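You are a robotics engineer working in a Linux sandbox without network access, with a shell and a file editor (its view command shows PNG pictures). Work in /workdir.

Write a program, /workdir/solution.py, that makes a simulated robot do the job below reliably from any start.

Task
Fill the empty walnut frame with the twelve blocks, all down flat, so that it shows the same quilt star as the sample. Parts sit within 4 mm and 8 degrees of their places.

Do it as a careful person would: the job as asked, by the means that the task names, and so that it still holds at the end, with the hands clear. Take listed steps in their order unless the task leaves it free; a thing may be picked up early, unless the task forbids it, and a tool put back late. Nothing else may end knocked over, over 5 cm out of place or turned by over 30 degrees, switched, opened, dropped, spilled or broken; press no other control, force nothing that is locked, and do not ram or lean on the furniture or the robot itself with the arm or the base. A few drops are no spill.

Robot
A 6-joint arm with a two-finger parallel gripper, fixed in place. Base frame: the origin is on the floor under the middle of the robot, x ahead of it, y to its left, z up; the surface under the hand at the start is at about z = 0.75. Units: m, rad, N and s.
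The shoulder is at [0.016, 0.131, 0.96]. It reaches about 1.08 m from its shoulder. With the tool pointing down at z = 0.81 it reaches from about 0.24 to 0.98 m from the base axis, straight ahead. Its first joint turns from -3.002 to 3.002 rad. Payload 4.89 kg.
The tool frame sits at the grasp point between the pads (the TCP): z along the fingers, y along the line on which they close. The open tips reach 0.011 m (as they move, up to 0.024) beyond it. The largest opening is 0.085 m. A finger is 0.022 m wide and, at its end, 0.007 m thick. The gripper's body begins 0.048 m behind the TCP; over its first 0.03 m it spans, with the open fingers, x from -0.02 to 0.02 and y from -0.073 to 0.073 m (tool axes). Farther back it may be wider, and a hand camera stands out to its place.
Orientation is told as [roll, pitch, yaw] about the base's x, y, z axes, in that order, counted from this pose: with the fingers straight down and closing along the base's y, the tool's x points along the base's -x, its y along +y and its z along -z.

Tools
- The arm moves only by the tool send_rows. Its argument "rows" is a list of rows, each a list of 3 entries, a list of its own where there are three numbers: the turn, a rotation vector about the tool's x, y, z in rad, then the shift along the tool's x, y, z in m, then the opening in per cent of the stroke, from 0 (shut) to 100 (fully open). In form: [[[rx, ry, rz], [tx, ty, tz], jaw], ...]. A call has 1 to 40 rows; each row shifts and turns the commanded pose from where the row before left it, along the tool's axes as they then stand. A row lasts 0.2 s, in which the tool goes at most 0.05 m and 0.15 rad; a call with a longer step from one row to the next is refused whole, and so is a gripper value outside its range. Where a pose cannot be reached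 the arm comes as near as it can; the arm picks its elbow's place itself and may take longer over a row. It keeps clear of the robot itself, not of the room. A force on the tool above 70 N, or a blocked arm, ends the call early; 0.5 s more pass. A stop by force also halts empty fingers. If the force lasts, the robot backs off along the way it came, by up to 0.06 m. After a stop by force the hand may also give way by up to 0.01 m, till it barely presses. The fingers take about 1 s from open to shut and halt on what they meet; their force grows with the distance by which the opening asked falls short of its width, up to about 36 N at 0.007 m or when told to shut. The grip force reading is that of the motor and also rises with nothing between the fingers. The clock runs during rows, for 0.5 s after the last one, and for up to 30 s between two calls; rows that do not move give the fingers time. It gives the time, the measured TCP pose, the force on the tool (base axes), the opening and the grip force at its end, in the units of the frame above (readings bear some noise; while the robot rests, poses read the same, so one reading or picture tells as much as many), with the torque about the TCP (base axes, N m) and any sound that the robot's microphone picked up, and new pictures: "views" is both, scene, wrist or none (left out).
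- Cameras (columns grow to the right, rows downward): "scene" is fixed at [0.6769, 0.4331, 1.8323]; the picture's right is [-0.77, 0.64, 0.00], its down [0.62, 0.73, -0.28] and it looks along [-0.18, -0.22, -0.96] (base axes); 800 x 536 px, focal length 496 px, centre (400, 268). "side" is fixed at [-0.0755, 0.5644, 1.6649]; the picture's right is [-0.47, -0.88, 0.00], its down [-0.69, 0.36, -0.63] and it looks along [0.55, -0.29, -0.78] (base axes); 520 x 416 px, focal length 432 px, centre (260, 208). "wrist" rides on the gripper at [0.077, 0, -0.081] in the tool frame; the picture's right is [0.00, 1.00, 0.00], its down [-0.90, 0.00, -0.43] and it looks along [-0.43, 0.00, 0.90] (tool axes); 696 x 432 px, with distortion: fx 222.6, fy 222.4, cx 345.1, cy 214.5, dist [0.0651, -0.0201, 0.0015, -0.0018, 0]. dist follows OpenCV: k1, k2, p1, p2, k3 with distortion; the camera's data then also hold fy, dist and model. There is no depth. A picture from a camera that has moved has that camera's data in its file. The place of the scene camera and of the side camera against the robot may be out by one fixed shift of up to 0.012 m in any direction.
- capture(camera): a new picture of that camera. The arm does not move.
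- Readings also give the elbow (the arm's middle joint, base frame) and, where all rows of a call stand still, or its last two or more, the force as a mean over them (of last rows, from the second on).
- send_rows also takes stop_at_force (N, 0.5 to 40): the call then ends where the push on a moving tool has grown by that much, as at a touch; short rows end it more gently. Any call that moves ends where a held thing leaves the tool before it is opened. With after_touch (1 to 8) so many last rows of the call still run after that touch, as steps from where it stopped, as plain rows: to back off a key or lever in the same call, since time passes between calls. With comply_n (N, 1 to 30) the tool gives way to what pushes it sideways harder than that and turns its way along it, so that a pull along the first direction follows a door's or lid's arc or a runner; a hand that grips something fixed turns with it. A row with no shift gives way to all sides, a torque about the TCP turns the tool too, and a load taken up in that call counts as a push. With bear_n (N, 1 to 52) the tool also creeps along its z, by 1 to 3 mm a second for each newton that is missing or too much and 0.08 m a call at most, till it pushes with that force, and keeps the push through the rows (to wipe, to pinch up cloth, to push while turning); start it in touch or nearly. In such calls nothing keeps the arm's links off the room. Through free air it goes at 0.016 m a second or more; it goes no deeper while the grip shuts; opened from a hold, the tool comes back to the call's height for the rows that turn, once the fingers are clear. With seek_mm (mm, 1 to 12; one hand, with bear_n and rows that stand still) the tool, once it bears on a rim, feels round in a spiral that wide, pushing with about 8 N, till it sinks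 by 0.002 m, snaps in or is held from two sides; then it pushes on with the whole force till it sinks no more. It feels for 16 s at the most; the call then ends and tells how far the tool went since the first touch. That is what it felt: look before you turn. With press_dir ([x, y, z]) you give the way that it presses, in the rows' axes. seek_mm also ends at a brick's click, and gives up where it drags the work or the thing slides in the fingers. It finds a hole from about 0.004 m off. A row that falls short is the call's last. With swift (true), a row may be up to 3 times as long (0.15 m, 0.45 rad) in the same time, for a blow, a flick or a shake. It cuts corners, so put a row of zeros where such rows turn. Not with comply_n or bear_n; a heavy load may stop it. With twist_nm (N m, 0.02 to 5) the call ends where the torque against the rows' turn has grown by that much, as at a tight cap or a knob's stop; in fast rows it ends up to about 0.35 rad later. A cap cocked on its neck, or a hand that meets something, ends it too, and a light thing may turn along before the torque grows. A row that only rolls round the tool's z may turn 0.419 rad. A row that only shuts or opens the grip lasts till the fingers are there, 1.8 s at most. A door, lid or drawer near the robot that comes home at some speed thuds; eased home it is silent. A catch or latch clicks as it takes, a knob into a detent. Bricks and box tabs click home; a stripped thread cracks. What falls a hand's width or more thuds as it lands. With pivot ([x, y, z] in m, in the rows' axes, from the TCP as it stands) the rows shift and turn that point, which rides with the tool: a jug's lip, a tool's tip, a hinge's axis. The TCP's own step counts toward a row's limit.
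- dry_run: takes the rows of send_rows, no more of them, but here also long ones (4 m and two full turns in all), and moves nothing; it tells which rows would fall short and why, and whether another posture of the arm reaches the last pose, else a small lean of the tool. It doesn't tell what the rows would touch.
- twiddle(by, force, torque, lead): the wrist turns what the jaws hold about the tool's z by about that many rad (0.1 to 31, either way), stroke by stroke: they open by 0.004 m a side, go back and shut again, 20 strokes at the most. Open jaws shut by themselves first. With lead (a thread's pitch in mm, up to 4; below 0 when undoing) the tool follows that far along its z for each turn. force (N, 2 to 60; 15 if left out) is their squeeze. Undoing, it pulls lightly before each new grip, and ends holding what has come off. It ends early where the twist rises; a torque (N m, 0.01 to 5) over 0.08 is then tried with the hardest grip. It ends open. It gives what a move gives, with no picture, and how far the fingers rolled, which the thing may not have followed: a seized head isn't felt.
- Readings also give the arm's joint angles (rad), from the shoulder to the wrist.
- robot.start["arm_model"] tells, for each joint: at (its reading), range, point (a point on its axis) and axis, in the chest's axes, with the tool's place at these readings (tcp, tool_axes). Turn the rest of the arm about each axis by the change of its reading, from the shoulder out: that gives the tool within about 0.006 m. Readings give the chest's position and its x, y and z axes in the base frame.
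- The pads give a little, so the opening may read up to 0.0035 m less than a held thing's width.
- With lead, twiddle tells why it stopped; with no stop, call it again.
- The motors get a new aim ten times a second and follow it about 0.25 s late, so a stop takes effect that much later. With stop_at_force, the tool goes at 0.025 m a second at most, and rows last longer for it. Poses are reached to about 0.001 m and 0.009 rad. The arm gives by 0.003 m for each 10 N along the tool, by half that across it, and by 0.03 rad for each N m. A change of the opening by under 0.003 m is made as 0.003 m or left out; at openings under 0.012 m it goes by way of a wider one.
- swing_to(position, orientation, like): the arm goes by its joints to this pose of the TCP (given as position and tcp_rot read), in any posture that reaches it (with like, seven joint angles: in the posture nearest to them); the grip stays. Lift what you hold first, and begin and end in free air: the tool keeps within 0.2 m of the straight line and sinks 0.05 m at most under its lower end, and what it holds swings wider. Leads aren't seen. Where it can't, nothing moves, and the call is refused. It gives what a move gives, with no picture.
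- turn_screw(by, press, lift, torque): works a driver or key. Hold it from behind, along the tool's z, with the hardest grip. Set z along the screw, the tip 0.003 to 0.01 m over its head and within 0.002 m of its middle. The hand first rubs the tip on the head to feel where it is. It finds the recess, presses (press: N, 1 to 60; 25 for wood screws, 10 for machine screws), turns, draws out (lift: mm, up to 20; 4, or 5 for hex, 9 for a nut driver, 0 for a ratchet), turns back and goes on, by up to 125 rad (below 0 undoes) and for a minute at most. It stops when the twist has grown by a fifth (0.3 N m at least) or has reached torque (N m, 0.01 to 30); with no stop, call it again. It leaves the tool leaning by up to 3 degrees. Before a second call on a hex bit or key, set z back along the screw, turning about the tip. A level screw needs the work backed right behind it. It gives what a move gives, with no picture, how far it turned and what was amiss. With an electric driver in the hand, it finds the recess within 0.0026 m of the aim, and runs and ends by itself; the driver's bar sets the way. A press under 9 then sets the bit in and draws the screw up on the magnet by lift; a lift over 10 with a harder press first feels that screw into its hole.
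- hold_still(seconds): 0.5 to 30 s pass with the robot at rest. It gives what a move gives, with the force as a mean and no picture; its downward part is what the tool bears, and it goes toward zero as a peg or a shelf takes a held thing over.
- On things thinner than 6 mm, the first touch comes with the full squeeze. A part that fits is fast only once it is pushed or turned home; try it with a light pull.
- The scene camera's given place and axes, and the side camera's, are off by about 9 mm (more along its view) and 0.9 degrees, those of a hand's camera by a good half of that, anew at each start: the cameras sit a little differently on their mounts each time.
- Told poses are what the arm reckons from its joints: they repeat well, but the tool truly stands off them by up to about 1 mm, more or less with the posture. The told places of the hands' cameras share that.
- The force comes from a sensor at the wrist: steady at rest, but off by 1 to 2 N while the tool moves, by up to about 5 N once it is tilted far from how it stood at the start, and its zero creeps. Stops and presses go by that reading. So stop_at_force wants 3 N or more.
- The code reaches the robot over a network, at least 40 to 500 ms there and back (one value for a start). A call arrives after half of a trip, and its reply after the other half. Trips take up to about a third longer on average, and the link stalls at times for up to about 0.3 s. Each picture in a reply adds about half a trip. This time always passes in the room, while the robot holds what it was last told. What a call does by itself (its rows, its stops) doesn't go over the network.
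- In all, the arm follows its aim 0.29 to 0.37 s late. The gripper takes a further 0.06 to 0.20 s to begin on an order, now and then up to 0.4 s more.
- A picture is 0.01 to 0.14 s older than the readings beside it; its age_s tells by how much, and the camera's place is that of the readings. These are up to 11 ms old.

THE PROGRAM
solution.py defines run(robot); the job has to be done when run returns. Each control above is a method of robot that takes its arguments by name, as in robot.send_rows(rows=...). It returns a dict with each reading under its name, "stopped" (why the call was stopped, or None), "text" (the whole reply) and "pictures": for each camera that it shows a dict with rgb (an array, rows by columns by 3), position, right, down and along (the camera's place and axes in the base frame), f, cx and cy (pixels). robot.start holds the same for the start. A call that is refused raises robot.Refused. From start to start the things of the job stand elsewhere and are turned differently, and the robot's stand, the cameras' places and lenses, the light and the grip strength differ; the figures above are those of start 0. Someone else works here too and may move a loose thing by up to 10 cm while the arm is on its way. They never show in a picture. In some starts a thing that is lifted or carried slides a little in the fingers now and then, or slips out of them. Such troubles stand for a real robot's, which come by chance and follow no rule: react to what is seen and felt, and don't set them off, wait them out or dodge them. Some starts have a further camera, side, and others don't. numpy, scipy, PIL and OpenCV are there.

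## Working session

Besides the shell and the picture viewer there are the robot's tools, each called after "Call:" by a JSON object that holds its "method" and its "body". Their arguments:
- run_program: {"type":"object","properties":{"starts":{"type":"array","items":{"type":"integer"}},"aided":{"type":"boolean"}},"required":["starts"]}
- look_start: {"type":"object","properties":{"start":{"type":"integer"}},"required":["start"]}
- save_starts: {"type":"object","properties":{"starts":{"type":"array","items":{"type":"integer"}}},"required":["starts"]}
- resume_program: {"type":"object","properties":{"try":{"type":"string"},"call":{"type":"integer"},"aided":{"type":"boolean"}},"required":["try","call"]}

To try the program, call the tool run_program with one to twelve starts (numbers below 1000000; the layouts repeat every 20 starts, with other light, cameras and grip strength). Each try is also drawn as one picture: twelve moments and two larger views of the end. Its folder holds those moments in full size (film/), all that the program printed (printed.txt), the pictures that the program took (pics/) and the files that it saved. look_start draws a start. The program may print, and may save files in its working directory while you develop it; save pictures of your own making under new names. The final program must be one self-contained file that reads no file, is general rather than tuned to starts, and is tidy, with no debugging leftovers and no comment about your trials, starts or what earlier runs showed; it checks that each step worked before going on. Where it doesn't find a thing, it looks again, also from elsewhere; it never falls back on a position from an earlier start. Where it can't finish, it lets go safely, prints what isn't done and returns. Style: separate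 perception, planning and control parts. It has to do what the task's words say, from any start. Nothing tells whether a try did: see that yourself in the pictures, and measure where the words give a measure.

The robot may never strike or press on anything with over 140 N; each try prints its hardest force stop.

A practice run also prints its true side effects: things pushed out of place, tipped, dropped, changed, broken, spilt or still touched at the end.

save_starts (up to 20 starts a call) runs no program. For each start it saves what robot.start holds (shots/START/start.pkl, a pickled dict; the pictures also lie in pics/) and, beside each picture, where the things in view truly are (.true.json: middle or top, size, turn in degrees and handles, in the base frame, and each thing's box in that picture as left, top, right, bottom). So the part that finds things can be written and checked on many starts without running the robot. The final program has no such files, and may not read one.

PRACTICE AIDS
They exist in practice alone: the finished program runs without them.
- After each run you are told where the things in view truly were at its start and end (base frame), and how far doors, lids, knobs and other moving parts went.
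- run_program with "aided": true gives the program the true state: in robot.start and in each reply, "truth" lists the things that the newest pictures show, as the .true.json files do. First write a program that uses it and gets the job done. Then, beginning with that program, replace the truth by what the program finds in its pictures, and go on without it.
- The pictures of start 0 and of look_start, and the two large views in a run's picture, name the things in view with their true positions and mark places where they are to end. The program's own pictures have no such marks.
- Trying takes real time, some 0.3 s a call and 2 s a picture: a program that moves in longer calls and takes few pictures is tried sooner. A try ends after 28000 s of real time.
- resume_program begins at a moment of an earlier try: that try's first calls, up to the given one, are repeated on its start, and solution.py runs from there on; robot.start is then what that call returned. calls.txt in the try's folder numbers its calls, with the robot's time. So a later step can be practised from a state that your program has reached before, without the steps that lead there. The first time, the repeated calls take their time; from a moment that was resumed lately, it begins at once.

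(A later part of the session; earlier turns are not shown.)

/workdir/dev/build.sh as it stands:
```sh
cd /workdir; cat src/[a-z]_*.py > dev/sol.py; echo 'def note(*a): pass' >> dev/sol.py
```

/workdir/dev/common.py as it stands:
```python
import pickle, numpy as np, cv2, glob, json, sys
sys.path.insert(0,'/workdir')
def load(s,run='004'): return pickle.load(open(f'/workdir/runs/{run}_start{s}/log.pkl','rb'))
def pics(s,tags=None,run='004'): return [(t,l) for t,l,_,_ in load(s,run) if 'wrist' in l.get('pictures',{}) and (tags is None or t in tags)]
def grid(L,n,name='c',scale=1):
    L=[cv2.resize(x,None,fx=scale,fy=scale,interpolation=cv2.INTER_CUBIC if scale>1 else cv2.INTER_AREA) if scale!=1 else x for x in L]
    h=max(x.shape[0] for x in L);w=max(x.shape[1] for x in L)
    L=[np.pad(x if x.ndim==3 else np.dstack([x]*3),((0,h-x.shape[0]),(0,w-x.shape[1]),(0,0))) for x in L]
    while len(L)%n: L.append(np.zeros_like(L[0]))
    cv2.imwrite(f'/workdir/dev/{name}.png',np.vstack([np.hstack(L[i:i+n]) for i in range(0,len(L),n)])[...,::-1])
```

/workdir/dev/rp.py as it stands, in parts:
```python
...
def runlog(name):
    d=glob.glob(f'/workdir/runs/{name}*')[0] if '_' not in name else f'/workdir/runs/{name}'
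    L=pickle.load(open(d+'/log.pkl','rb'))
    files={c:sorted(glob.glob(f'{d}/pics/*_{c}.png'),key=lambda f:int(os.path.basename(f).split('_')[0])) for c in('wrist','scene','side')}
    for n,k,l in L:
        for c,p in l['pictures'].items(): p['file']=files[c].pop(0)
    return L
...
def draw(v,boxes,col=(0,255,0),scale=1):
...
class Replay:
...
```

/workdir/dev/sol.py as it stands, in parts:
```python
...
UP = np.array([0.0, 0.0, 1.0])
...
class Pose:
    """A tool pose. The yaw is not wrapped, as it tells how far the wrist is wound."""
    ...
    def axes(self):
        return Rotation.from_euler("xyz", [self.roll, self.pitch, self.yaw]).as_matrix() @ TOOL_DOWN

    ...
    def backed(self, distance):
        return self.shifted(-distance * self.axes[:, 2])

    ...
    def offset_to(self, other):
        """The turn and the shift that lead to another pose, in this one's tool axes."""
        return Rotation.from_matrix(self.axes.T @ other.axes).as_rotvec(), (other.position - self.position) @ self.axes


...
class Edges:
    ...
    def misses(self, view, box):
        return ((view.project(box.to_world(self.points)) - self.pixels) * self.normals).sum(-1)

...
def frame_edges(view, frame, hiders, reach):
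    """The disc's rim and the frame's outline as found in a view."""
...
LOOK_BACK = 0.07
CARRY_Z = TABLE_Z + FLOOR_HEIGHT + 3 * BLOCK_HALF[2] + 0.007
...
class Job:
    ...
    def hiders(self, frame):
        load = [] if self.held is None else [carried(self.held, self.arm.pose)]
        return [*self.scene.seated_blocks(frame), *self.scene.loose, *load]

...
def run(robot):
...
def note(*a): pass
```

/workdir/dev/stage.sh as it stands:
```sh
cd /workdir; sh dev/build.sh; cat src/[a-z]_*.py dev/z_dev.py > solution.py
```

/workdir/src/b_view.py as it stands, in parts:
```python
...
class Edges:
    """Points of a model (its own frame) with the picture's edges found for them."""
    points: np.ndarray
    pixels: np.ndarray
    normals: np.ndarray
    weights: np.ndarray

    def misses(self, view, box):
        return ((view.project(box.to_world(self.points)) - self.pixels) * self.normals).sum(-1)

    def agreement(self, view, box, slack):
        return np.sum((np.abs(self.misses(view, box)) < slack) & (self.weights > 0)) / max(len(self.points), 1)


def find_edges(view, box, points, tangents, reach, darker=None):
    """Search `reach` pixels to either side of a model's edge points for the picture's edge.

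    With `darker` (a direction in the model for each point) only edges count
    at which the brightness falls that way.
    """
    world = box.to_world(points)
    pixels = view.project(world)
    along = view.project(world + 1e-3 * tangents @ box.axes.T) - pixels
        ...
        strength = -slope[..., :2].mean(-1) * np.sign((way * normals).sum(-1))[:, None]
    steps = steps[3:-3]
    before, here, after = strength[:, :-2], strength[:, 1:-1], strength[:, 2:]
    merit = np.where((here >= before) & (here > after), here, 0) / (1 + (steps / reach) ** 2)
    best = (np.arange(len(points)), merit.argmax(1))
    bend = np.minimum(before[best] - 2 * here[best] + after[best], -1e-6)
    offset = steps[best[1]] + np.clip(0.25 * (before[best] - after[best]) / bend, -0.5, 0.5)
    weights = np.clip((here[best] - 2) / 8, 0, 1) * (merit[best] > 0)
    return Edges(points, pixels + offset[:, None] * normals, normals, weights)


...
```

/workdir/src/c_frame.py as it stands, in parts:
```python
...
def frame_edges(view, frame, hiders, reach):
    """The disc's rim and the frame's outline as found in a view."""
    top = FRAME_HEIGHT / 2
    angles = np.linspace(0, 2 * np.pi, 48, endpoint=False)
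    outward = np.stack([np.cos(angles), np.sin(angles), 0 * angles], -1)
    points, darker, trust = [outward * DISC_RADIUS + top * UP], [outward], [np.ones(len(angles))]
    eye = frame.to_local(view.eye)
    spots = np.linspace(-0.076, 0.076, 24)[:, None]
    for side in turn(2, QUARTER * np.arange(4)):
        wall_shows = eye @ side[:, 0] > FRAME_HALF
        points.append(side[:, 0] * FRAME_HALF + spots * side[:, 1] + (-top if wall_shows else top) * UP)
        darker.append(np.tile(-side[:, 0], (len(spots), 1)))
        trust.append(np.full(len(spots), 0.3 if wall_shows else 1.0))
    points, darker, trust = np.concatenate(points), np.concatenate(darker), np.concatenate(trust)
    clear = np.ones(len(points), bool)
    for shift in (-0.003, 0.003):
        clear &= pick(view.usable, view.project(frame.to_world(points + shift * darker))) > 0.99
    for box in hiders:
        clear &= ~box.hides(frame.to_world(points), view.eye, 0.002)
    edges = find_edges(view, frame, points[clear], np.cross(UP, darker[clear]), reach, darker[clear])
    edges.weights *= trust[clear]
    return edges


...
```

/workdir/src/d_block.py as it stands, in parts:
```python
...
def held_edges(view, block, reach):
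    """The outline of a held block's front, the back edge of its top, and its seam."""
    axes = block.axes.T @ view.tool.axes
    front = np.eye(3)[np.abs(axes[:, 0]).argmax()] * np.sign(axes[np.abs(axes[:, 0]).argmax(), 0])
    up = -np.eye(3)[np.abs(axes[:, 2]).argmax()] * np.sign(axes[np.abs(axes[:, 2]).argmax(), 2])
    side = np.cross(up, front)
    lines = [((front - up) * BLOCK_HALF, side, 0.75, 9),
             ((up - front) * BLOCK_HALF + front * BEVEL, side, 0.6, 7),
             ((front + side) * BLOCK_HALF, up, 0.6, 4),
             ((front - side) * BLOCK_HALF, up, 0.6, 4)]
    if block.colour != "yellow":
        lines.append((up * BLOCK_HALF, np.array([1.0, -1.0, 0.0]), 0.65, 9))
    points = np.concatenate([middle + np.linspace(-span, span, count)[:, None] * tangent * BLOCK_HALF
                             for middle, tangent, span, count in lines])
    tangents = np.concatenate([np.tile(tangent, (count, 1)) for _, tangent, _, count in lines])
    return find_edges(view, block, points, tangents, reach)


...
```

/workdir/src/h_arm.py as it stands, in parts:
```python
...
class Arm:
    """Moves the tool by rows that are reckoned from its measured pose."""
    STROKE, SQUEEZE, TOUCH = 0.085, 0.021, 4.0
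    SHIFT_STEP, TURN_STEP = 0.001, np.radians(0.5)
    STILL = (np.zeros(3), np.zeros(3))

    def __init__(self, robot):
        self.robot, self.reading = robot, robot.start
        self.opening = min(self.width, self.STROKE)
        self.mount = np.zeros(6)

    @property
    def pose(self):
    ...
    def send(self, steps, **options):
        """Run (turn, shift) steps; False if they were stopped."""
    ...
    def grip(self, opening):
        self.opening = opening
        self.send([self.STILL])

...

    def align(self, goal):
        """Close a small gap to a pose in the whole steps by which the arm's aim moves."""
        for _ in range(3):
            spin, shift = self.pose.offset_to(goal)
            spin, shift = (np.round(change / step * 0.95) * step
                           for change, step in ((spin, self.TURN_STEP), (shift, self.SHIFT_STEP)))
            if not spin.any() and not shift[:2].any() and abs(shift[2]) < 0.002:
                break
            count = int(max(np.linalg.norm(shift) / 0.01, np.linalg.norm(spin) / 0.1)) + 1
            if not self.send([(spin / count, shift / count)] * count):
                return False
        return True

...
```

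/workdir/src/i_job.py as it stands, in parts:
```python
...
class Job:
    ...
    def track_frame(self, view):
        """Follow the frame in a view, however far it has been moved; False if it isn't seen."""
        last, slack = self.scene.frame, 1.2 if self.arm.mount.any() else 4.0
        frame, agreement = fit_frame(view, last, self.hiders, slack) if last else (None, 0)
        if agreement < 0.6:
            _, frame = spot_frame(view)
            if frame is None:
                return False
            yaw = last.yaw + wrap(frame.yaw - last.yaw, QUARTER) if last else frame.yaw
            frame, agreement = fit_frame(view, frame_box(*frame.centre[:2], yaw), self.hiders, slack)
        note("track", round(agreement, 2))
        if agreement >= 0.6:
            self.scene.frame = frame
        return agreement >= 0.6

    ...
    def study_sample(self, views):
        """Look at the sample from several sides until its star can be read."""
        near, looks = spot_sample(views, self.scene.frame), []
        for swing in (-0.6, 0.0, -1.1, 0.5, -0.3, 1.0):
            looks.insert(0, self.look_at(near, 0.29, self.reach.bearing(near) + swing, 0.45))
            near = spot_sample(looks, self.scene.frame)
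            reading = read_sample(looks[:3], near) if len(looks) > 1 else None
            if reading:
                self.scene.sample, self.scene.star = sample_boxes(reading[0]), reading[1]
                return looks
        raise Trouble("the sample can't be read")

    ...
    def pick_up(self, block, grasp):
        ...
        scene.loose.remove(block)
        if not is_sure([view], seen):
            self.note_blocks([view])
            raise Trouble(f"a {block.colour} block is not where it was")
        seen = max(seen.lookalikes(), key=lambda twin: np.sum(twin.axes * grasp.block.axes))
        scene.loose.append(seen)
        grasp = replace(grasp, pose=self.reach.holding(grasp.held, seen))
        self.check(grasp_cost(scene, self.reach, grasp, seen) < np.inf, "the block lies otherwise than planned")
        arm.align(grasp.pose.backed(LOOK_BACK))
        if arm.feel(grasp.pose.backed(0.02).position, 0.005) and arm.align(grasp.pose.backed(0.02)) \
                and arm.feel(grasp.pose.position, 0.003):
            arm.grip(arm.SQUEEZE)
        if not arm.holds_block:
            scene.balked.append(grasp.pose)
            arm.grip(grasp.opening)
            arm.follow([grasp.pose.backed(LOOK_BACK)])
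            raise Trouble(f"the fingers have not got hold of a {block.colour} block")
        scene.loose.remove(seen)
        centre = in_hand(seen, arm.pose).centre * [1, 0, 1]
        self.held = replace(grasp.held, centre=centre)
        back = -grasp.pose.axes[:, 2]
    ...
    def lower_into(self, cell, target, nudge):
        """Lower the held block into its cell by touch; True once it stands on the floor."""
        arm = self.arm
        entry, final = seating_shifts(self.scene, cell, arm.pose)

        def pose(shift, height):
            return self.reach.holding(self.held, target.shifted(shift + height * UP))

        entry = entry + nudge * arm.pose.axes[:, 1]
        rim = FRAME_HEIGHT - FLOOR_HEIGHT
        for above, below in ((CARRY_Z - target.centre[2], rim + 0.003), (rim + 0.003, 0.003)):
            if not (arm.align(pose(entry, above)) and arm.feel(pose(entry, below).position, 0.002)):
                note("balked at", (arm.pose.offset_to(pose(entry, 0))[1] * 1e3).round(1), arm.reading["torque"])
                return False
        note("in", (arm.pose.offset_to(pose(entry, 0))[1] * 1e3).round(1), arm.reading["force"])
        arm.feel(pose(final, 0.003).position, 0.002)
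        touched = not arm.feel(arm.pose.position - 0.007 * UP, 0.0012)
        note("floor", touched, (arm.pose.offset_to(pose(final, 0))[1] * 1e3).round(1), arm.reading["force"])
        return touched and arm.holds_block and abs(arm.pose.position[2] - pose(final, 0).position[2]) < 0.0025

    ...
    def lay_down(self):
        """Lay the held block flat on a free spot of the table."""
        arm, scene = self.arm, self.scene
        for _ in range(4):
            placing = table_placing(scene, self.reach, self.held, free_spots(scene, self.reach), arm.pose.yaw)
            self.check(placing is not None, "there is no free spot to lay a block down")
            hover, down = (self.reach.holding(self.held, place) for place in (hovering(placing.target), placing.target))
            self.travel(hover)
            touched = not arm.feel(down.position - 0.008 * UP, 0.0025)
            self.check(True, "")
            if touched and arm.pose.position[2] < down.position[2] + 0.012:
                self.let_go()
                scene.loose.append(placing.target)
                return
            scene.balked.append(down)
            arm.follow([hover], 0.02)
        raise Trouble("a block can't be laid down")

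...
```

```bash
cd /workdir/dev; cat > t_q.py <<'E'
from rp import *
np.set_printoptions(suppress=True,linewidth=200)
L=runlog(sys.argv[1])
def P(l): r=l['tcp_rot']; return Pose(np.array(l['position']),r[2],r[1],r[0])
p=P(L[0][2]); cp,cR=p.position.copy(),p.axes.copy()
for i in range(1,int(sys.argv[3])):
    n,k,l=L[i]; r=np.array([np.r_[a,b] for a,b,c in k['rows']])
    for row in r: cp=cp+cR@row[3:]; cR=cR@Rotation.from_rotvec(row[:3]).as_matrix()
    q=P(l); p=P(L[i-1][2])
    if l['stopped']: cp=cp+cR[:,2]*((q.position-cp)@cR[:,2])
    if i>=int(sys.argv[2]):
        s,d=p.offset_to(q); t=r.sum(0)
        print(i,'cmd',np.degrees(t[:3]).round(1),(t[3:]*1e3).round(1),'got',np.degrees(s).round(2),(d*1e3).round(1),'| base',np.degrees(p.axes@s).round(2),(p.axes@d*1e3).round(1),'| resid tool',np.degrees(Rotation.from_matrix(cR.T@q.axes).as_rotvec()).round(2),((q.position-cp)@cR*1e3).round(1))
E
python3 t_q.py 006_start0 21 90
```

```text
21 cmd [ 23.7  26.1 103.4] [  -4.2 -253.5  164.1] got [ 23.95  17.88 104.93] [ 253.6 -225.1   74.9] | base [   1.65   30.03 -104.87] [  52.6 -293.7 -177.7] | resid tool [-0.08  0.01  0.02] [ 0.2 -0.8 -0.8]
22 cmd [0. 0. 0.] [0. 0. 0.] got [ 0.06 -0.11 -0.  ] [ 0.1 -0.  -0. ] | base [-0.13 -0.02 -0.  ] [-0.1  0.1  0. ] | resid tool [-0.02 -0.1   0.02] [ 0.3 -0.8 -0.8]
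23 cmd [0. 0. 0.] [-1.  0.  1.] got [0. 0. 0.] [-0.9  0.4  1.1] | base [0. 0. 0.] [ 0.8 -0.5 -1.1] | resid tool [-0.02 -0.1   0.02] [ 0.5 -0.4 -0.7]
24 cmd [0. 0. 0.] [ 0.  0. 50.] got [0. 0. 0.] [-0.5 -0.7 49.6] | base [0. 0. 0.] [ -0.2  -0.8 -49.6] | resid tool [-0.02 -0.1   0.02] [-0.1 -1.1 -1.1]
25 cmd [0. 0. 0.] [1. 1. 0.] got [0. 0. 0.] [ 0.3  1.  -0.1] | base [0. 0. 0.] [0.7 0.8 0.1] | resid tool [-0.02 -0.1   0.02] [-0.8 -1.1 -1.2]
26 cmd [0. 0. 0.] [ 1. -1. 20.] got [0. 0. 0.] [ 0.9 -0.1 20.6] | base [0. 0. 0.] [ -0.5   0.7 -20.6] | resid tool [-0.02 -0.1   0.02] [-0.9 -0.1 -0.6]
27 cmd [0. 0. 0.] [0. 0. 0.] got [0. 0. 0.] [-0.   0.  -0.4] | base [0. 0. 0.] [ 0.  -0.   0.4] | resid tool [-0.02 -0.1   0.02] [-0.9 -0.1 -1. ]
28 cmd [0. 0. 0.] [ -0.1   0.1 -41. ] got [0. 0. 0.] [  0.3  -0.4 -40.5] | base [0. 0. 0.] [-0.6 -0.  40.5] | resid tool [-0.02 -0.1   0.02] [-0.5 -0.6 -0.5]
29 cmd [ 0.1  0.1 34.1] [-129.7 -159.    -0.6] got [ 0.22  0.22 34.26] [ -87.8 -188.8   -1. ] | base [  0.15   0.29 -34.26] [-107.2 -178.5    0.8] | resid tool [0.04 0.04 0.21] [-0.7 -0.5 -0.9]
30 cmd [0. 0. 0.] [0. 0. 0.] got [ 0.   -0.06 -0.11] [0.2 0.1 0. ] | base [-0.06  0.    0.11] [ 0.1  0.2 -0. ] | resid tool [ 0.04 -0.01  0.1 ] [-0.5 -0.4 -0.9]
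31 cmd [0. 0. 0.] [3. 0. 0.] got [0. 0. 0.] [ 2.9 -0.3  0.3] | base [0. 0. 0.] [-0.3  2.9 -0.3] | resid tool [ 0.04 -0.01  0.1 ] [-0.6 -0.7 -0.6]
32 cmd [0. 0. 0.] [1. 0. 0.] got [0. 0. 0.] [ 0.8  0.6 -0.1] | base [0. 0. 0.] [0.6 0.8 0.1] | resid tool [ 0.04 -0.01  0.1 ] [-0.8 -0.1 -0.7]
33 cmd [0. 0. 0.] [ 0. -1.  0.] got [0. 0. 0.] [-0.1 -1.5  0.1] | base [0. 0. 0.] [-1.5 -0.1 -0.1] | resid tool [ 0.04 -0.01  0.1 ] [-0.9 -0.6 -0.6]
34 cmd [0. 0. 0.] [ 0.  1. 18.] got [0. 0. 0.] [ 0.1  1.5 17.7] | base [0. 0. 0.] [  1.5   0.1 -17.7] | resid tool [ 0.04 -0.01  0.1 ] [-0.8 -0.1 -0.9]
35 cmd [0. 0. 0.] [ 0. -1.  0.] got [0. 0. 0.] [-0.1 -1.5  0.1] | base [0. 0. 0.] [-1.5 -0.1 -0.1] | resid tool [ 0.04 -0.01  0.1 ] [-0.9 -0.6 -0.8]
36 cmd [0. 0. 0.] [0. 1. 0.] got [0. 0. 0.] [-0.2  1.3  0.1] | base [0. 0. 0.] [ 1.3 -0.2 -0.1] | resid tool [ 0.04 -0.01  0.1 ] [-1.1 -0.3 -0.7]
37 cmd [0. 0. 0.] [ 0. -1.  0.] got [0. 0. 0.] [ 0.2 -1.2  0. ] | base [0. 0. 0.] [-1.2  0.2 -0. ] | resid tool [ 0.04 -0.01  0.1 ] [-0.9 -0.5 -0.7]
38 cmd [0. 0. 0.] [0. 1. 8.] got [0. 0. 0.] [0.1 1.  7.8] | base [0. 0. 0.] [ 1.   0.1 -7.8] | resid tool [ 0.04 -0.01  0.1 ] [-0.8 -0.5 -0.9]
39 cmd [0. 0. 0.] [-4. -1.  0.] got [-0.11  0.06  0.11] [-3.4 -1.  -0. ] | base [ 0.06 -0.11 -0.11] [-1.  -3.4 -0. ] | resid tool [-0.07  0.04  0.21] [-0.2 -0.5 -0.9]
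40 cmd [0. 0. 0.] [0. 0. 7.] got [ 0.11 -0.   -0.06] [0.1 0.4 3.4] | base [0.   0.11 0.06] [ 0.4  0.1 -3.4] | resid tool [0.04 0.04 0.16] [-0.1 -0.1 -0. ]
41 cmd [0. 0. 0.] [0. 0. 0.] got [0. 0. 0.] [0. 0. 0.] | base [0. 0. 0.] [0. 0. 0.] | resid tool [0.04 0.04 0.16] [-0.1 -0.1 -0. ]
42 cmd [0. 0. 0.] [ -0.   0. -70.] got [0. 0. 0.] [  0.   -0.5 -69.8] | base [0. 0. 0.] [-0.4 -0.1 69.8] | resid tool [0.04 0.04 0.16] [-0.1 -0.6  0.2]
43 cmd [0. 0. 0.] [0. 0. 0.] got [0. 0. 0.] [0.  0.1 0.1] | base [0. 0. 0.] [ 0.1  0.  -0.1] | resid tool [0.04 0.04 0.16] [-0.1 -0.5  0.3]
44 cmd [0. 0. 0.] [0. 0. 0.] got [0. 0. 0.] [ 0.  -0.  -0.1] | base [0. 0. 0.] [0.  0.  0.1] | resid tool [0.04 0.04 0.16] [-0.1 -0.5  0.2]
45 cmd [   0.1   -0.3 -199.2] [-21.4 107.8  11.5] got [ -0.75   0.23 160.55] [192.4  17.9  11.4] | base [  -0.09   -0.43 -160.55] [ 18.3 192.4 -11.1] | resid tool [-0.03  0.35 -0.06] [ 0.5  0.1 -0.4]
46 cmd [0. 0. 0.] [0. 0. 0.] got [-0.   -0.11  0.11] [ 0.  -0.  -0.1] | base [ 0.11  0.04 -0.11] [-0.  -0.   0.1] | resid tool [-0.03  0.23  0.05] [ 0.5  0.1 -0.5]
47 cmd [ 0.  -0.5  0. ] [-1.  0.  1.] got [ 0.23 -0.69  0.  ] [-0.7  0.4  1.1] | base [ 0.72  0.01 -0.  ] [-0.6  0.5 -1.1] | resid tool [0.2  0.04 0.05] [ 0.8  0.5 -0.4]
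48 cmd [0.  0.5 0. ] [ 0. -1.  0.] got [-0.52  0.29  0.  ] [ 0.2 -1.2  0.3] | base [-0.44  0.39  0.  ] [ 1.2  0.2 -0.3] | resid tool [-0.31 -0.17  0.05] [ 1.   0.3 -0.1]
49 cmd [0.5 0.  0. ] [ 0.  0. -1.] got [ 0.69  0.23 -0.  ] [ 0.2 -0.  -1.5] | base [ 0.01 -0.72  0.  ] [ 0.1 -0.2  1.5] | resid tool [-0.12  0.06  0.05] [ 1.2  0.2 -0.6]
50 cmd [0. 0. 0.] [-1.  1. 51.] got [0. 0. 0.] [-2.3  1.3 50.9] | base [0. 0. 0.] [ -1.6   1.8 -50.9] | resid tool [-0.12  0.06  0.05] [-0.1  0.6 -0.7]
51 cmd [-0.5  0.   0. ] [2. 0. 0.] got [-0.4   0.17 -0.  ] [ 2.6 -0.2 -0.1] | base [-0.29  0.32 -0.  ] [ 1.1 -2.4  0.1] | resid tool [-0.03  0.23  0.05] [ 0.6  0.4 -0.8]
52 cmd [ 0.  -0.5  0. ] [-1.  0.  0.] got [ 0.17 -0.69  0.  ] [-0.9  0.  -0.1] | base [ 0.71  0.06 -0.  ] [-0.3  0.8  0.1] | resid tool [0.15 0.04 0.05] [ 0.7  0.4 -0.9]
53 cmd [0.  0.5 0. ] [0. 0. 0.] got [-0.46  0.34  0.06] [-0.3 -0.3  0.2] | base [-0.48  0.32 -0.06] [ 0.2  0.4 -0.2] | resid tool [-0.31 -0.11  0.11] [ 0.4  0.1 -0.7]
54 cmd [0. 0. 0.] [ 0.  0. 20.] got [0. 0. 0.] [-0.1 -0.7 20.1] | base [0. 0. 0.] [  0.5   0.3 -20.1] | resid tool [-0.31 -0.11  0.11] [ 0.3 -0.5 -0.6]
55 cmd [0. 0. 0.] [0. 0. 0.] got [ 0.29  0.34 -0.06] [-0.1  0.2 -0.1] | base [-0.23 -0.38  0.06] [-0.2 -0.   0.1] | resid tool [-0.03  0.23  0.05] [ 0.2 -0.3 -0.7]
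56 cmd [0. 0. 0.] [  0.2  -0.  -41. ] got [0. 0. 0.] [  0.4   0.8 -41. ] | base [0. 0. 0.] [-0.7 -0.4 41. ] | resid tool [-0.03  0.23  0.05] [ 0.2  0.5 -0.7]
57 cmd [-0.  -0.3 19.2] [82.3 36.1  0.3] got [-0.32 -0.39 19.19] [78.4 45.2  0.7] | base [  0.29   0.34 -19.19] [-16.9 -88.9  -0.3] | resid tool [-0.23  0.17  0.07] [ 0.5  0.3 -0.8]
58 cmd [0. 0. 0.] [0. 0. 0.] got [0. 0. 0.] [-0.1 -0.1 -0. ] | base [0. 0. 0.] [ 0.1  0.1 -0. ] | resid tool [-0.23  0.17  0.07] [ 0.4  0.2 -0.8]
59 cmd [0.5 0.  0. ] [4. 0. 0.] got [ 0.69 -0.17  0.  ] [3.5 0.3 0.1] | base [ 0.17 -0.69 -0.  ] [-0.3 -3.5 -0.1] | resid tool [-0.05 -0.    0.07] [-0.1  0.5 -0.7]
60 cmd [-0.5  0.   0. ] [1. 0. 0.] got [-0.69  0.11 -0.  ] [ 1.5  0.  -0. ] | base [-0.11  0.69  0.  ] [ 0.  -1.5 -0. ] | resid tool [-0.23  0.11  0.07] [ 0.4  0.5 -0.7]
61 cmd [0.5 0.  0. ] [-1.  0.  0.] got [ 0.69 -0.11  0.  ] [-0.9 -0.8 -0. ] | base [ 0.11 -0.69 -0.  ] [ 0.8  0.9 -0. ] | resid tool [-0.05 -0.    0.07] [ 0.5 -0.3 -0.7]
62 cmd [0. 0. 0.] [ 0.  1. 18.] got [0. 0. 0.] [-0.   1.4 18.3] | base [0. 0. 0.] [ -1.3   0.1 -18.3] | resid tool [-0.05 -0.    0.07] [ 0.5  0.2 -0.4]
63 cmd [-0.5  0.   0. ] [ 0. -1.  0.] got [-0.69  0.11 -0.  ] [ 0.  -0.5  0. ] | base [-0.11  0.69  0.  ] [ 0.5 -0.  -0. ] | resid tool [-0.23  0.11  0.07] [ 0.5  0.7 -0.4]
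64 cmd [0.5 0.  0. ] [0. 0. 0.] got [ 0.69 -0.11  0.  ] [-0.1  0.5  0. ] | base [ 0.11 -0.69 -0.  ] [-0.5  0.1  0. ] | resid tool [-0.05 -0.    0.07] [ 0.4  1.2 -0.4]
65 cmd [-0.5  0.   0. ] [ 0. -1.  0.] got [-0.69 -0.    0.  ] [-0.4 -2.1  0. ] | base [-0.    0.69  0.  ] [2.1 0.4 0. ] | resid tool [-0.23 -0.    0.07] [ 0.   0.1 -0.4]
66 cmd [0. 0. 0.] [1. 1. 8.] got [0.   0.11 0.  ] [1.8 1.5 7.8] | base [-0.11 -0.   -0.  ] [-1.5 -1.8 -7.8] | resid tool [-0.23  0.11  0.07] [ 0.8  0.6 -0.6]
67 cmd [0. 0. 0.] [-5.  1.  0.] got [0. 0. 0.] [-5.3  0.6 -0.1] | base [0. 0. 0.] [-0.6  5.3  0.1] | resid tool [-0.23  0.11  0.07] [ 0.5  0.2 -0.7]
68 cmd [0. 0. 0.] [0. 0. 7.] got [0. 0. 0.] [ 0.2 -0.2  2.6] | base [0. 0. 0.] [ 0.2 -0.2 -2.6] | resid tool [-0.23  0.11  0.07] [ 0.7 -0.  -0. ]
69 cmd [0. 0. 0.] [0. 0. 0.] got [0. 0. 0.] [0. 0. 0.] | base [0. 0. 0.] [0. 0. 0.] | resid tool [-0.23  0.11  0.07] [ 0.7 -0.  -0. ]
70 cmd [0. 0. 0.] [  0.  -0. -70.] got [0. 0. 0.] [ -0.3   0.3 -69.8] | base [0. 0. 0.] [-0.   0.2 69.8] | resid tool [-0.23  0.11  0.07] [0.3 0.  0.2]
71 cmd [0. 0. 0.] [0. 0. 0.] got [0. 0. 0.] [-0.1 -0.   0.1] | base [0. 0. 0.] [-0.   0.1 -0.1] | resid tool [-0.23  0.11  0.07] [0.2 0.  0.3]
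72 cmd [0. 0. 0.] [0. 0. 0.] got [0. 0. 0.] [0. 0. 0.] | base [0. 0. 0.] [0. 0. 0.] | resid tool [-0.23  0.11  0.07] [0.2 0.  0.3]
73 cmd [  0.4  -0.2 122.4] [-10.6  92.6  11.8] got [  0.47  -0.34 122.5 ] [-102.4   49.2   12.4] | base [  -0.27   -0.23 -122.5 ] [-49.3 102.4 -11.9] | resid tool [ 0.22 -0.03  0.19] [-0.2  0.3  0.7]
74 cmd [0. 0. 0.] [0. 0. 0.] got [-0.   -0.   -0.11] [-0.1 -0.1 -0.1] | base [-0.   -0.    0.11] [-0.  -0.1  0.1] | resid tool [ 0.22 -0.03  0.08] [-0.2  0.2  0.6]
75 cmd [0.  0.  0.5] [1. 1. 0.] got [ 0.   -0.06  0.57] [1.  0.2 0.1] | base [-0.03 -0.05 -0.57] [-0.7  0.7 -0.1] | resid tool [ 0.22 -0.09  0.15] [-0.3 -0.6  0.7]
76 cmd [ 0.   0.  -0.5] [0. 1. 0.] got [-0.    0.06 -0.57] [-0.1  0.9  0.1] | base [0.03 0.05 0.57] [ 0.6  0.7 -0.1] | resid tool [ 0.22 -0.03  0.08] [-0.4 -0.7  0.8]
77 cmd [0.  0.  0.5] [0. 0. 0.] got [ 0.   -0.06  0.52] [ 0.1  1.1 -0. ] | base [-0.03 -0.05 -0.52] [0.5 1.  0. ] | resid tool [ 0.22 -0.09  0.09] [-0.3  0.4  0.8]
78 cmd [0. 0. 0.] [ 0. -1. 49.] got [0. 0. 0.] [ 0.2 -2.  48.6] | base [0. 0. 0.] [ -1.1  -1.7 -48.6] | resid tool [ 0.22 -0.09  0.09] [-0.1 -0.8  0.4]
79 cmd [0. 0. 0.] [0. 1. 1.] got [0. 0. 0.] [-0.2  1.2  0.7] | base [0. 0. 0.] [ 0.8  0.9 -0.7] | resid tool [ 0.22 -0.09  0.09] [-0.3 -0.6  0.1]
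80 cmd [0. 0. 0.] [ 0. -1.  0.] got [0. 0. 0.] [0. 0. 0.] | base [0. 0. 0.] [0. 0. 0.] | resid tool [ 0.22 -0.09  0.09] [-0.3  0.4  0.1]
81 cmd [0. 0. 0.] [ 0. -1.  0.] got [0. 0. 0.] [ 0.  -0.9 -0.2] | base [0. 0. 0.] [-0.5 -0.7  0.2] | resid tool [ 0.22 -0.09  0.09] [-0.3  0.5 -0.1]
82 cmd [0. 0. 0.] [ 0.  0. 20.] got [0. 0. 0.] [ 0.1 -0.2 20.7] | base [0. 0. 0.] [ -0.1  -0.2 -20.7] | resid tool [ 0.22 -0.09  0.09] [-0.3  0.2  0.6]
83 cmd [0. 0. 0.] [0. 0. 0.] got [0. 0. 0.] [-0.   0.  -0.4] | base [0. 0. 0.] [-0.   0.   0.4] | resid tool [ 0.22 -0.09  0.09] [-0.3  0.2  0.2]
84 cmd [0. 0. 0.] [ -0.2   0.  -41. ] got [0. 0. 0.] [  0.2  -0.5 -40.8] | base [0. 0. 0.] [-0.6 -0.2 40.8] | resid tool [ 0.22 -0.09  0.09] [ 0.2 -0.1  0.4]
85 cmd [ 0.1  0.2 57. ] [-249.2   20.1    0.4] got [ 0.06  0.32 56.89] [-245.2  -90.6    2.1] | base [  0.31   0.17 -56.89] [ 156.7 -209.2   -1.1] | resid tool [ 0.04 -0.12  0.03] [-0.9  0.2  0.9]
86 cmd [0. 0. 0.] [0. 0. 0.] got [ 0.    0.   -0.11] [ 0.2 -0.1  0. ] | base [0.   0.   0.11] [-0.1  0.2  0. ] | resid tool [ 0.04 -0.12 -0.09] [-0.7  0.1  0.9]
87 cmd [ 0.   0.  -0.5] [ 5. -1. -1.] got [ 0.    0.   -0.34] [ 5.2 -1.  -1.1] | base [0.   0.   0.34] [-1.   5.2  1.1] | resid tool [ 0.04 -0.12  0.07] [-0.5  0.1  0.9]
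88 cmd [0. 0. 0.] [ 0.  0. 18.] got [0. 0. 0.] [ 0.1  0.  17.8] | base [0. 0. 0.] [  0.    0.1 -17.8] | resid tool [ 0.04 -0.12  0.07] [-0.5  0.1  0.7]
89 cmd [0. 0. 0.] [0. 0. 8.] got [0. 0. 0.] [-0.3  0.1  7.7] | base [0. 0. 0.] [ 0.1 -0.3 -7.7] | resid tool [ 0.04 -0.12  0.07] [-0.8  0.2  0.4]
```

```bash
cd /workdir/dev; cat > t_q2.py <<'E'
from rp import *
np.set_printoptions(suppress=True,linewidth=200)
L=runlog(sys.argv[1])
def P(l): r=l['tcp_rot']; return Pose(np.array(l['position']),r[2],r[1],r[0])
Q=[P(l) for n,k,l in L]
ROWS=[None]+[[(Rotation.from_rotvec(a).as_matrix(),np.array(b)) for a,b,c in k['rows']] for n,k,l in L[1:]]
def sim(x):
    p=Q[0]; cp,cR=p.position+x[:3],p.axes@Rotation.from_rotvec(x[3:]).as_matrix(); o=[]
    for i in range(1,len(L)):
        for a,b in ROWS[i]: cp=cp+cR@b; cR=cR@a
        q=Q[i]
        if L[i][2]['stopped']: cp=cp+cR[:,2]*((q.position-cp)@cR[:,2])
        o.append(np.r_[q.position-cp,(q.position-cp)@cR,Rotation.from_matrix(q.axes@cR.T).as_rotvec(),Rotation.from_matrix(cR.T@q.axes).as_rotvec()])
    return np.array(o)
x=least_squares(lambda x:np.r_[sim(x)[:,:2].ravel()*1e3,sim(x)[:,6:9].ravel()*100,x[2]*1e3],np.zeros(6),x_scale=1e-3).x
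o=sim(x); print(x*1e3, L[0][2]['position'],L[0][2]['tcp_rot'])
for j,nm in ((0,'bx'),(1,'by'),(3,'tx'),(4,'ty')): print(nm,np.histogram(o[:,j]*1e3,np.arange(-1.3,1.31,0.2))[0],o[:,j].std()*1e3)
for j,nm in ((6,'bx'),(7,'by'),(8,'bz'),(9,'tx'),(10,'ty')): print(nm,np.histogram(np.degrees(o[:,j]),np.arange(-.65,.66,0.1))[0],np.degrees(o[:,j].std()))
pos=np.array([q.position for q in Q])
for j in range(3): print('lattice',np.histogram((pos[:,j]*1e3+0.05)%1,np.arange(0,1.01,.1))[0])
J=np.array([l['joint angles'] for n,k,l in L])
for i in range(57,68): print(J[i],(o[i-1,:2]*1e3).round(1))
E
python3 t_q2.py 006_start0
```

```text
[-0.17335534 -0.04865389  0.01672044  1.18235322  1.99749187  2.18327201] [0.4011, 0.2557, 1.0886] [0.0, -0.002, 0.0]
bx [ 9 12 21 24 41 31 24 40 36 25 22 21  2] 0.6257922377615092
by [ 3 17 10 27 20 39 62 43 33 39 19  2  0] 0.5007415590613672
tx [ 0  0  7 20 40 44 49 38 32 33 30  7 10] 0.5106751342513329
ty [ 4 21 15 30 24 33 50 27 44 23 18 19  4] 0.5927989644656357
bx [  0   0   0   3  43  48 105  79  27  10   0   0   0] 0.12530262782443763
by [ 0  0  0  5 32 83 76 59 45 15  0  0  0] 0.13508585801176362
bz [ 0  0  0 18 61 28 72 81 51  3  1  0  0] 0.1521322103618623
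tx [ 0  0  0  8 61 73 58 58 43 14  0  0  0] 0.14878580979121658
ty [ 0  0  0  3 32 65 99 87 26  3  0  0  0] 0.10990205091114483
lattice [33 23 32 42 27 31 31 30 34 33]
lattice [33 38 32 37 26 31 27 22 32 38]
lattice [23 34 45 31 35 39 38 12 26 33]
[ 0.293  0.393  0.     1.997  2.384  1.567 -1.278] [0.3 0.1]
[ 0.293  0.393  0.     1.997  2.384  1.567 -1.278] [0.4 0.2]
[ 0.288  0.386  0.     2.012  2.405  1.569 -1.283] [0.1 0.7]
[ 0.284  0.387  0.     2.005  2.388  1.567 -1.286] [0.1 0.2]
[ 0.286  0.386  0.     2.011  2.405  1.569 -1.285] [0.9 0.1]
[ 0.288  0.421  0.     2.025  2.454  1.569 -1.283] [0.5 0.2]
[ 0.286  0.424  0.     2.014  2.435  1.567 -1.285] [0.  0.2]
[ 0.288  0.421  0.     2.025  2.452  1.569 -1.283] [-0.5  0.3]
[ 0.286  0.426  0.     2.011  2.433  1.567 -1.286] [0.6 0.7]
[ 0.284  0.438  0.     2.021  2.456  1.567 -1.288] [ 0.1 -0.2]
[ 0.293  0.442  0.     2.016  2.454  1.567 -1.278] [0.5 0.1]
```

```bash
cd /workdir/dev; cat > t2.py <<'E'
from rp import *
name=sys.argv[1]; want=[int(a) for a in sys.argv[2:]]
L=runlog(name); R=Replay(L,max(want)+1); out=[]
ff=sol.fit_frame
def spy(view,frame,hiders,slack):
    f,a=ff(view,frame,hiders,slack)
    if R.i+1 in want:
        e=frame_edges(view,f,hiders(f),2); im=draw(view,hiders(f)[-1:],(0,255,255),1.3)
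        for p,m,w in zip(e.pixels,e.misses(view,f),e.weights):
            cv2.circle(im,tuple(((p+.5)*1.3).astype(int)),2,(0,255,0) if abs(m)<1.2 and w>0 else (255,0,255),-1)
        out.append(im); print(R.i+1,a,len(e.points))
    return f,a
sol.fit_frame=spy
try: sol.run(R)
except StopIteration: pass
grid(out,2)
E
python3 t2.py 006_start0 87 245 277 290
```

```text
87 0.7857142857142857 84
245 0.8448275862068966 58
277 0.6140350877192983 57
290 0.8 90
```

View /workdir/dev/c.png

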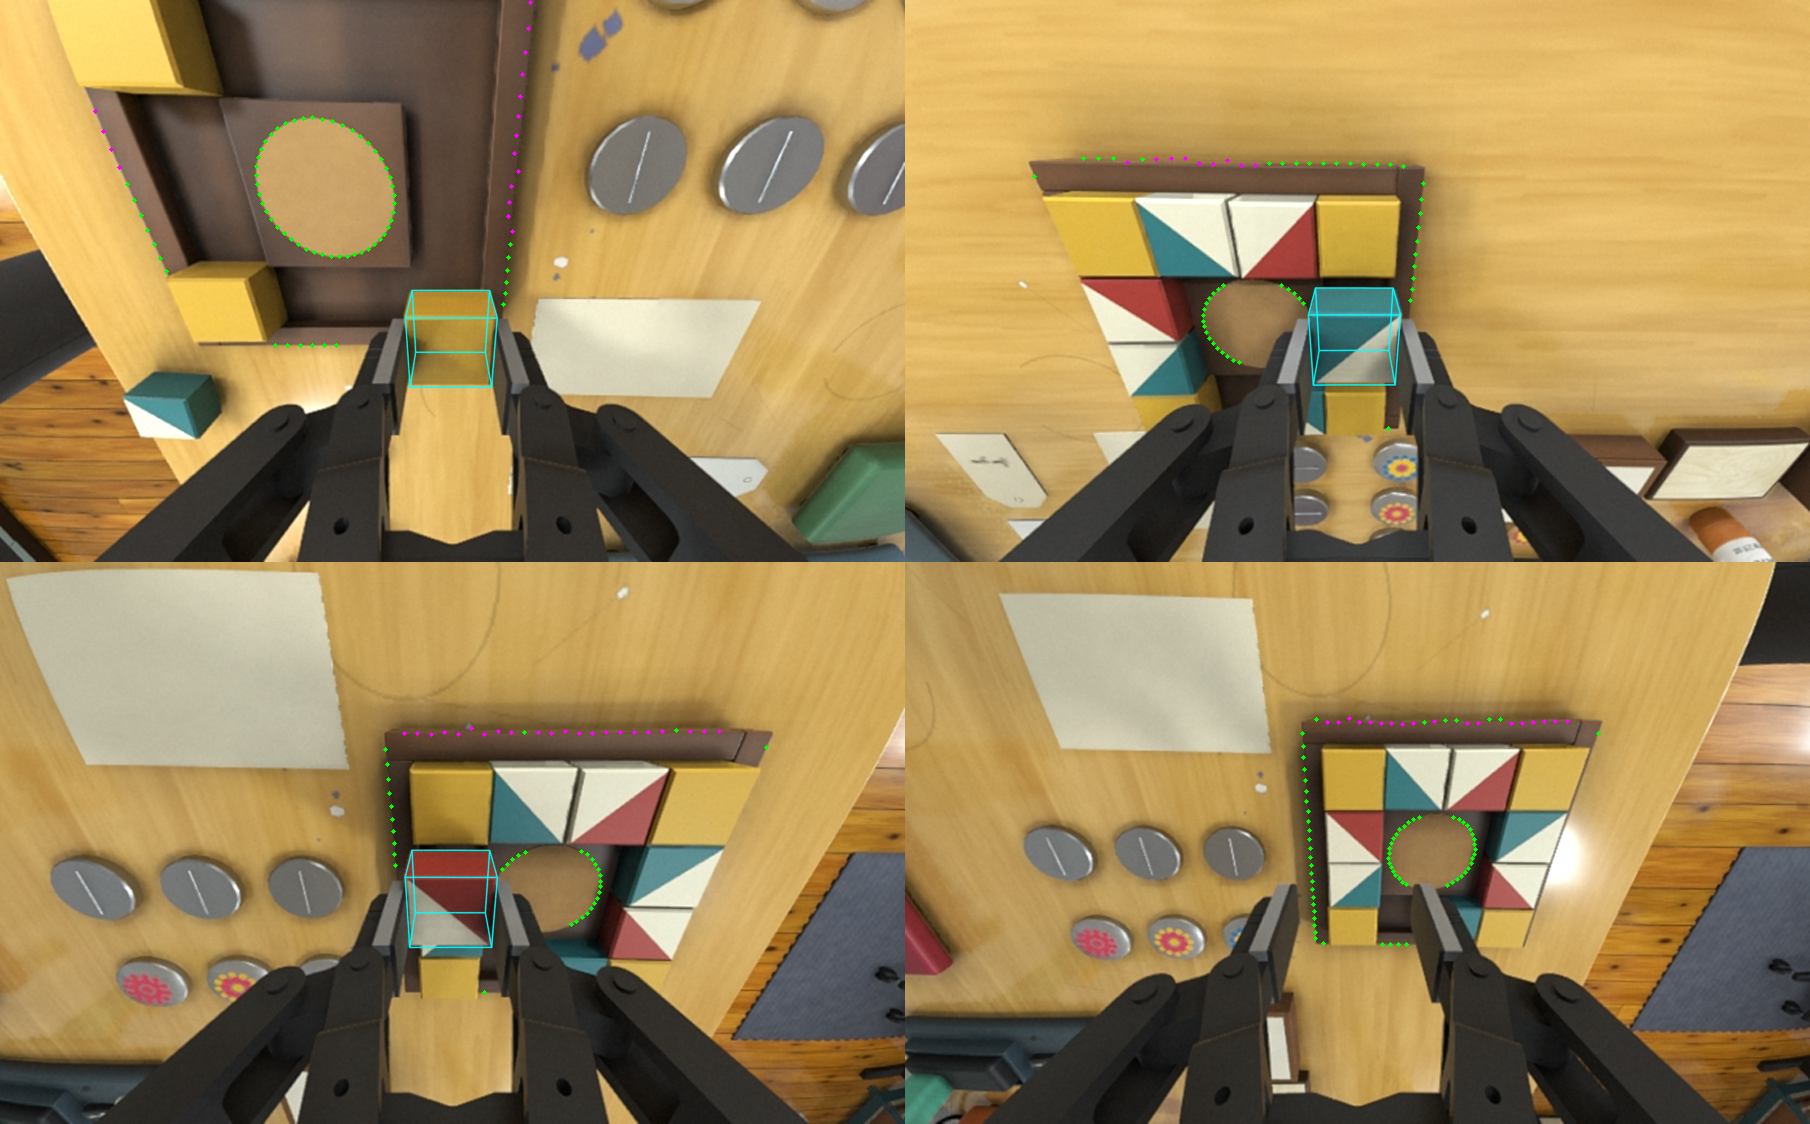

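```bash
cd /workdir; python3 - <<'E'
s=open('src/b_view.py').read()
s=s.replace('''    weights: np.ndarray

''','''    weights: np.ndarray
    trust: np.ndarray

''').replace('''        return np.sum((np.abs(self.misses(view, box)) < slack) & (self.weights > 0)) / max(len(self.points), 1)
''','''        agrees = (np.abs(self.misses(view, box)) < slack) & (self.weights > 0)
        return (agrees * self.trust).sum() / max(self.trust.sum(), 25)
''').replace("def find_edges(view, box, points, tangents, reach, darker=None):","def find_edges(view, box, points, tangents, reach, trust, darker=None):")
s=s.replace("normals, weights)\n","normals, weights * trust, trust)\n")
open('src/b_view.py','w').write(s)
s=open('src/c_frame.py').read()
s=s.replace('''    edges = find_edges(view, frame, points[clear], np.cross(UP, darker[clear]), reach, darker[clear])
    edges.weights *= trust[clear]
    return edges
''','''    return find_edges(view, frame, points[clear], np.cross(UP, darker[clear]), reach, trust[clear], darker[clear])
''').replace("0.3 if wall_shows","0.2 if wall_shows")
open('src/c_frame.py','w').write(s)
s=open('src/d_block.py').read()
s=s.replace("find_edges(view, block, points, tangents, reach)","find_edges(view, block, points, tangents, reach, np.ones(len(points)))")
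open('src/d_block.py','w').write(s)
s=open('src/h_arm.py').read()
a=s.index("    def align(self"); 
s=s[:a]+'''    def align(self, goal, slack):
        """Close a small gap to a pose until it is within the slack along the tool's axes."""
        for gain in (1.0, 0.8, 0.8, 0.6, 0.6):
            spin, shift = self.pose.offset_to(goal)
            spin = spin * (np.abs(spin) > self.TURN_SLACK)
            if not spin.any() and (np.abs(shift) < slack).all():
                break
            count = int(max(np.linalg.norm(shift) / 0.01, np.linalg.norm(spin) / 0.1)) + 1
            if not self.send([(gain * spin / count, gain * shift / count)] * count):
                return False
        return True

    def feel(self, shift, pace):
        """Go straight by a shift; False if something is touched on the way."""
        count = int(np.linalg.norm(shift) / pace) + 1
        return self.send([(np.zeros(3), shift @ self.pose.axes / count)] * count, stop_at_force=self.TOUCH)
'''
s=s.replace("    SHIFT_STEP, TURN_STEP = 0.001, np.radians(0.5)\n","    TURN_SLACK = np.radians(0.45)\n")
open('src/h_arm.py','w').write(s)
s=open('src/i_job.py').read()
s=s.replace('''        arm.align(grasp.pose.backed(LOOK_BACK))
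        if arm.feel(grasp.pose.backed(0.02).position, 0.005) and arm.align(grasp.pose.backed(0.02)) \\
                and arm.feel(grasp.pose.position, 0.003):
            arm.grip(arm.SQUEEZE)
''','''        near = grasp.pose.backed(0.025)
        if (arm.align(grasp.pose.backed(LOOK_BACK), 0.003) and arm.feel(near.position - arm.pose.position, 0.005)
                and arm.align(near, 0.0009) and arm.feel(grasp.pose.position - near.position, 0.003)):
            arm.grip(arm.SQUEEZE)
''')
s=s.replace('''        for above, below in ((CARRY_Z - target.centre[2], rim + 0.003), (rim + 0.003, 0.003)):
            if not (arm.align(pose(entry, above)) and arm.feel(pose(entry, below).position, 0.002)):
''','''        for above, below, slack in ((CARRY_Z - target.centre[2], rim + 0.003, (0.0007, 0.0009, 0.002)),
                                    (rim + 0.003, 0.003, (0.0009, 0.0004, 0.001))):
            if not (arm.align(pose(entry, above), slack)
                    and arm.feel((pose(entry, below).position - arm.pose.position) * UP, 0.002)):
''')
s=s.replace("arm.feel(pose(final, 0.003).position, 0.002)","arm.feel(pose(final, 0.003).position - arm.pose.position, 0.002)")
s=s.replace("arm.feel(arm.pose.position - 0.007 * UP, 0.0012)","arm.feel(-0.007 * UP, 0.0012)")
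s=s.replace("arm.feel(down.position - 0.008 * UP, 0.0025)","arm.feel(down.position - hover.position - 0.008 * UP, 0.0025)")
s=s.replace('note("track", round(agreement, 2))','note("track", round(agreement, 2), (frame.centre[:2] * 1e3).round(1), round(np.degrees(frame.yaw), 2))')
s=s.replace("looks[:3]","looks[:2]")
open('src/i_job.py','w').write(s)
E
sh dev/stage.sh
cat > dev/summ.py <<'E'
import sys,glob,pickle,numpy as np,re,os
for d in sorted(sum([glob.glob(f'/workdir/runs/{a}*') for a in sys.argv[1:]],[])):
    if not os.path.exists(d+'/notes.txt'): continue
    N=open(d+'/notes.txt').read().splitlines()
    print('==',os.path.basename(d),N[-1])
    for n in N:
        w=n.split()
        k=w[1] if len(w)>1 and n[0]=='[' else 'tb'
        if k=='track' and float(w[2])>0.75: continue
        if k=='held' and n.endswith('False') and 'None' not in n and max(abs(float(x)) for x in re.findall(r'-?\d+\.\d*',n))<2: continue
        if k=='frame' and max(abs(float(x)) for x in re.findall(r'-?\d+\.\d*',n))<1.2: continue
        if k=='in' or k=='cpu': continue
        if k=='floor' and w[2]=='True' and max(abs(float(x)) for x in re.findall(r'-?\d+\.\d*',n.split(']')[1]))<1.6: continue
        if k=='placed' and w[2]=='True' and float(w[3])>0.8: continue
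        if k=='plan' and 'None' not in n and abs(float(re.findall(r'-?\d+\.\d*',n.split('[')[-1])[1]))<0.01: continue
        if k=='prepared' and n.count("'")==24: continue
        if k=='final' and min(float(x) for x in re.findall(r'-?\d+\.\d*|nan',n))>0.8: print('  final ok'); continue
        print('  ',n[:220])
E
```

```text
(no output)
```

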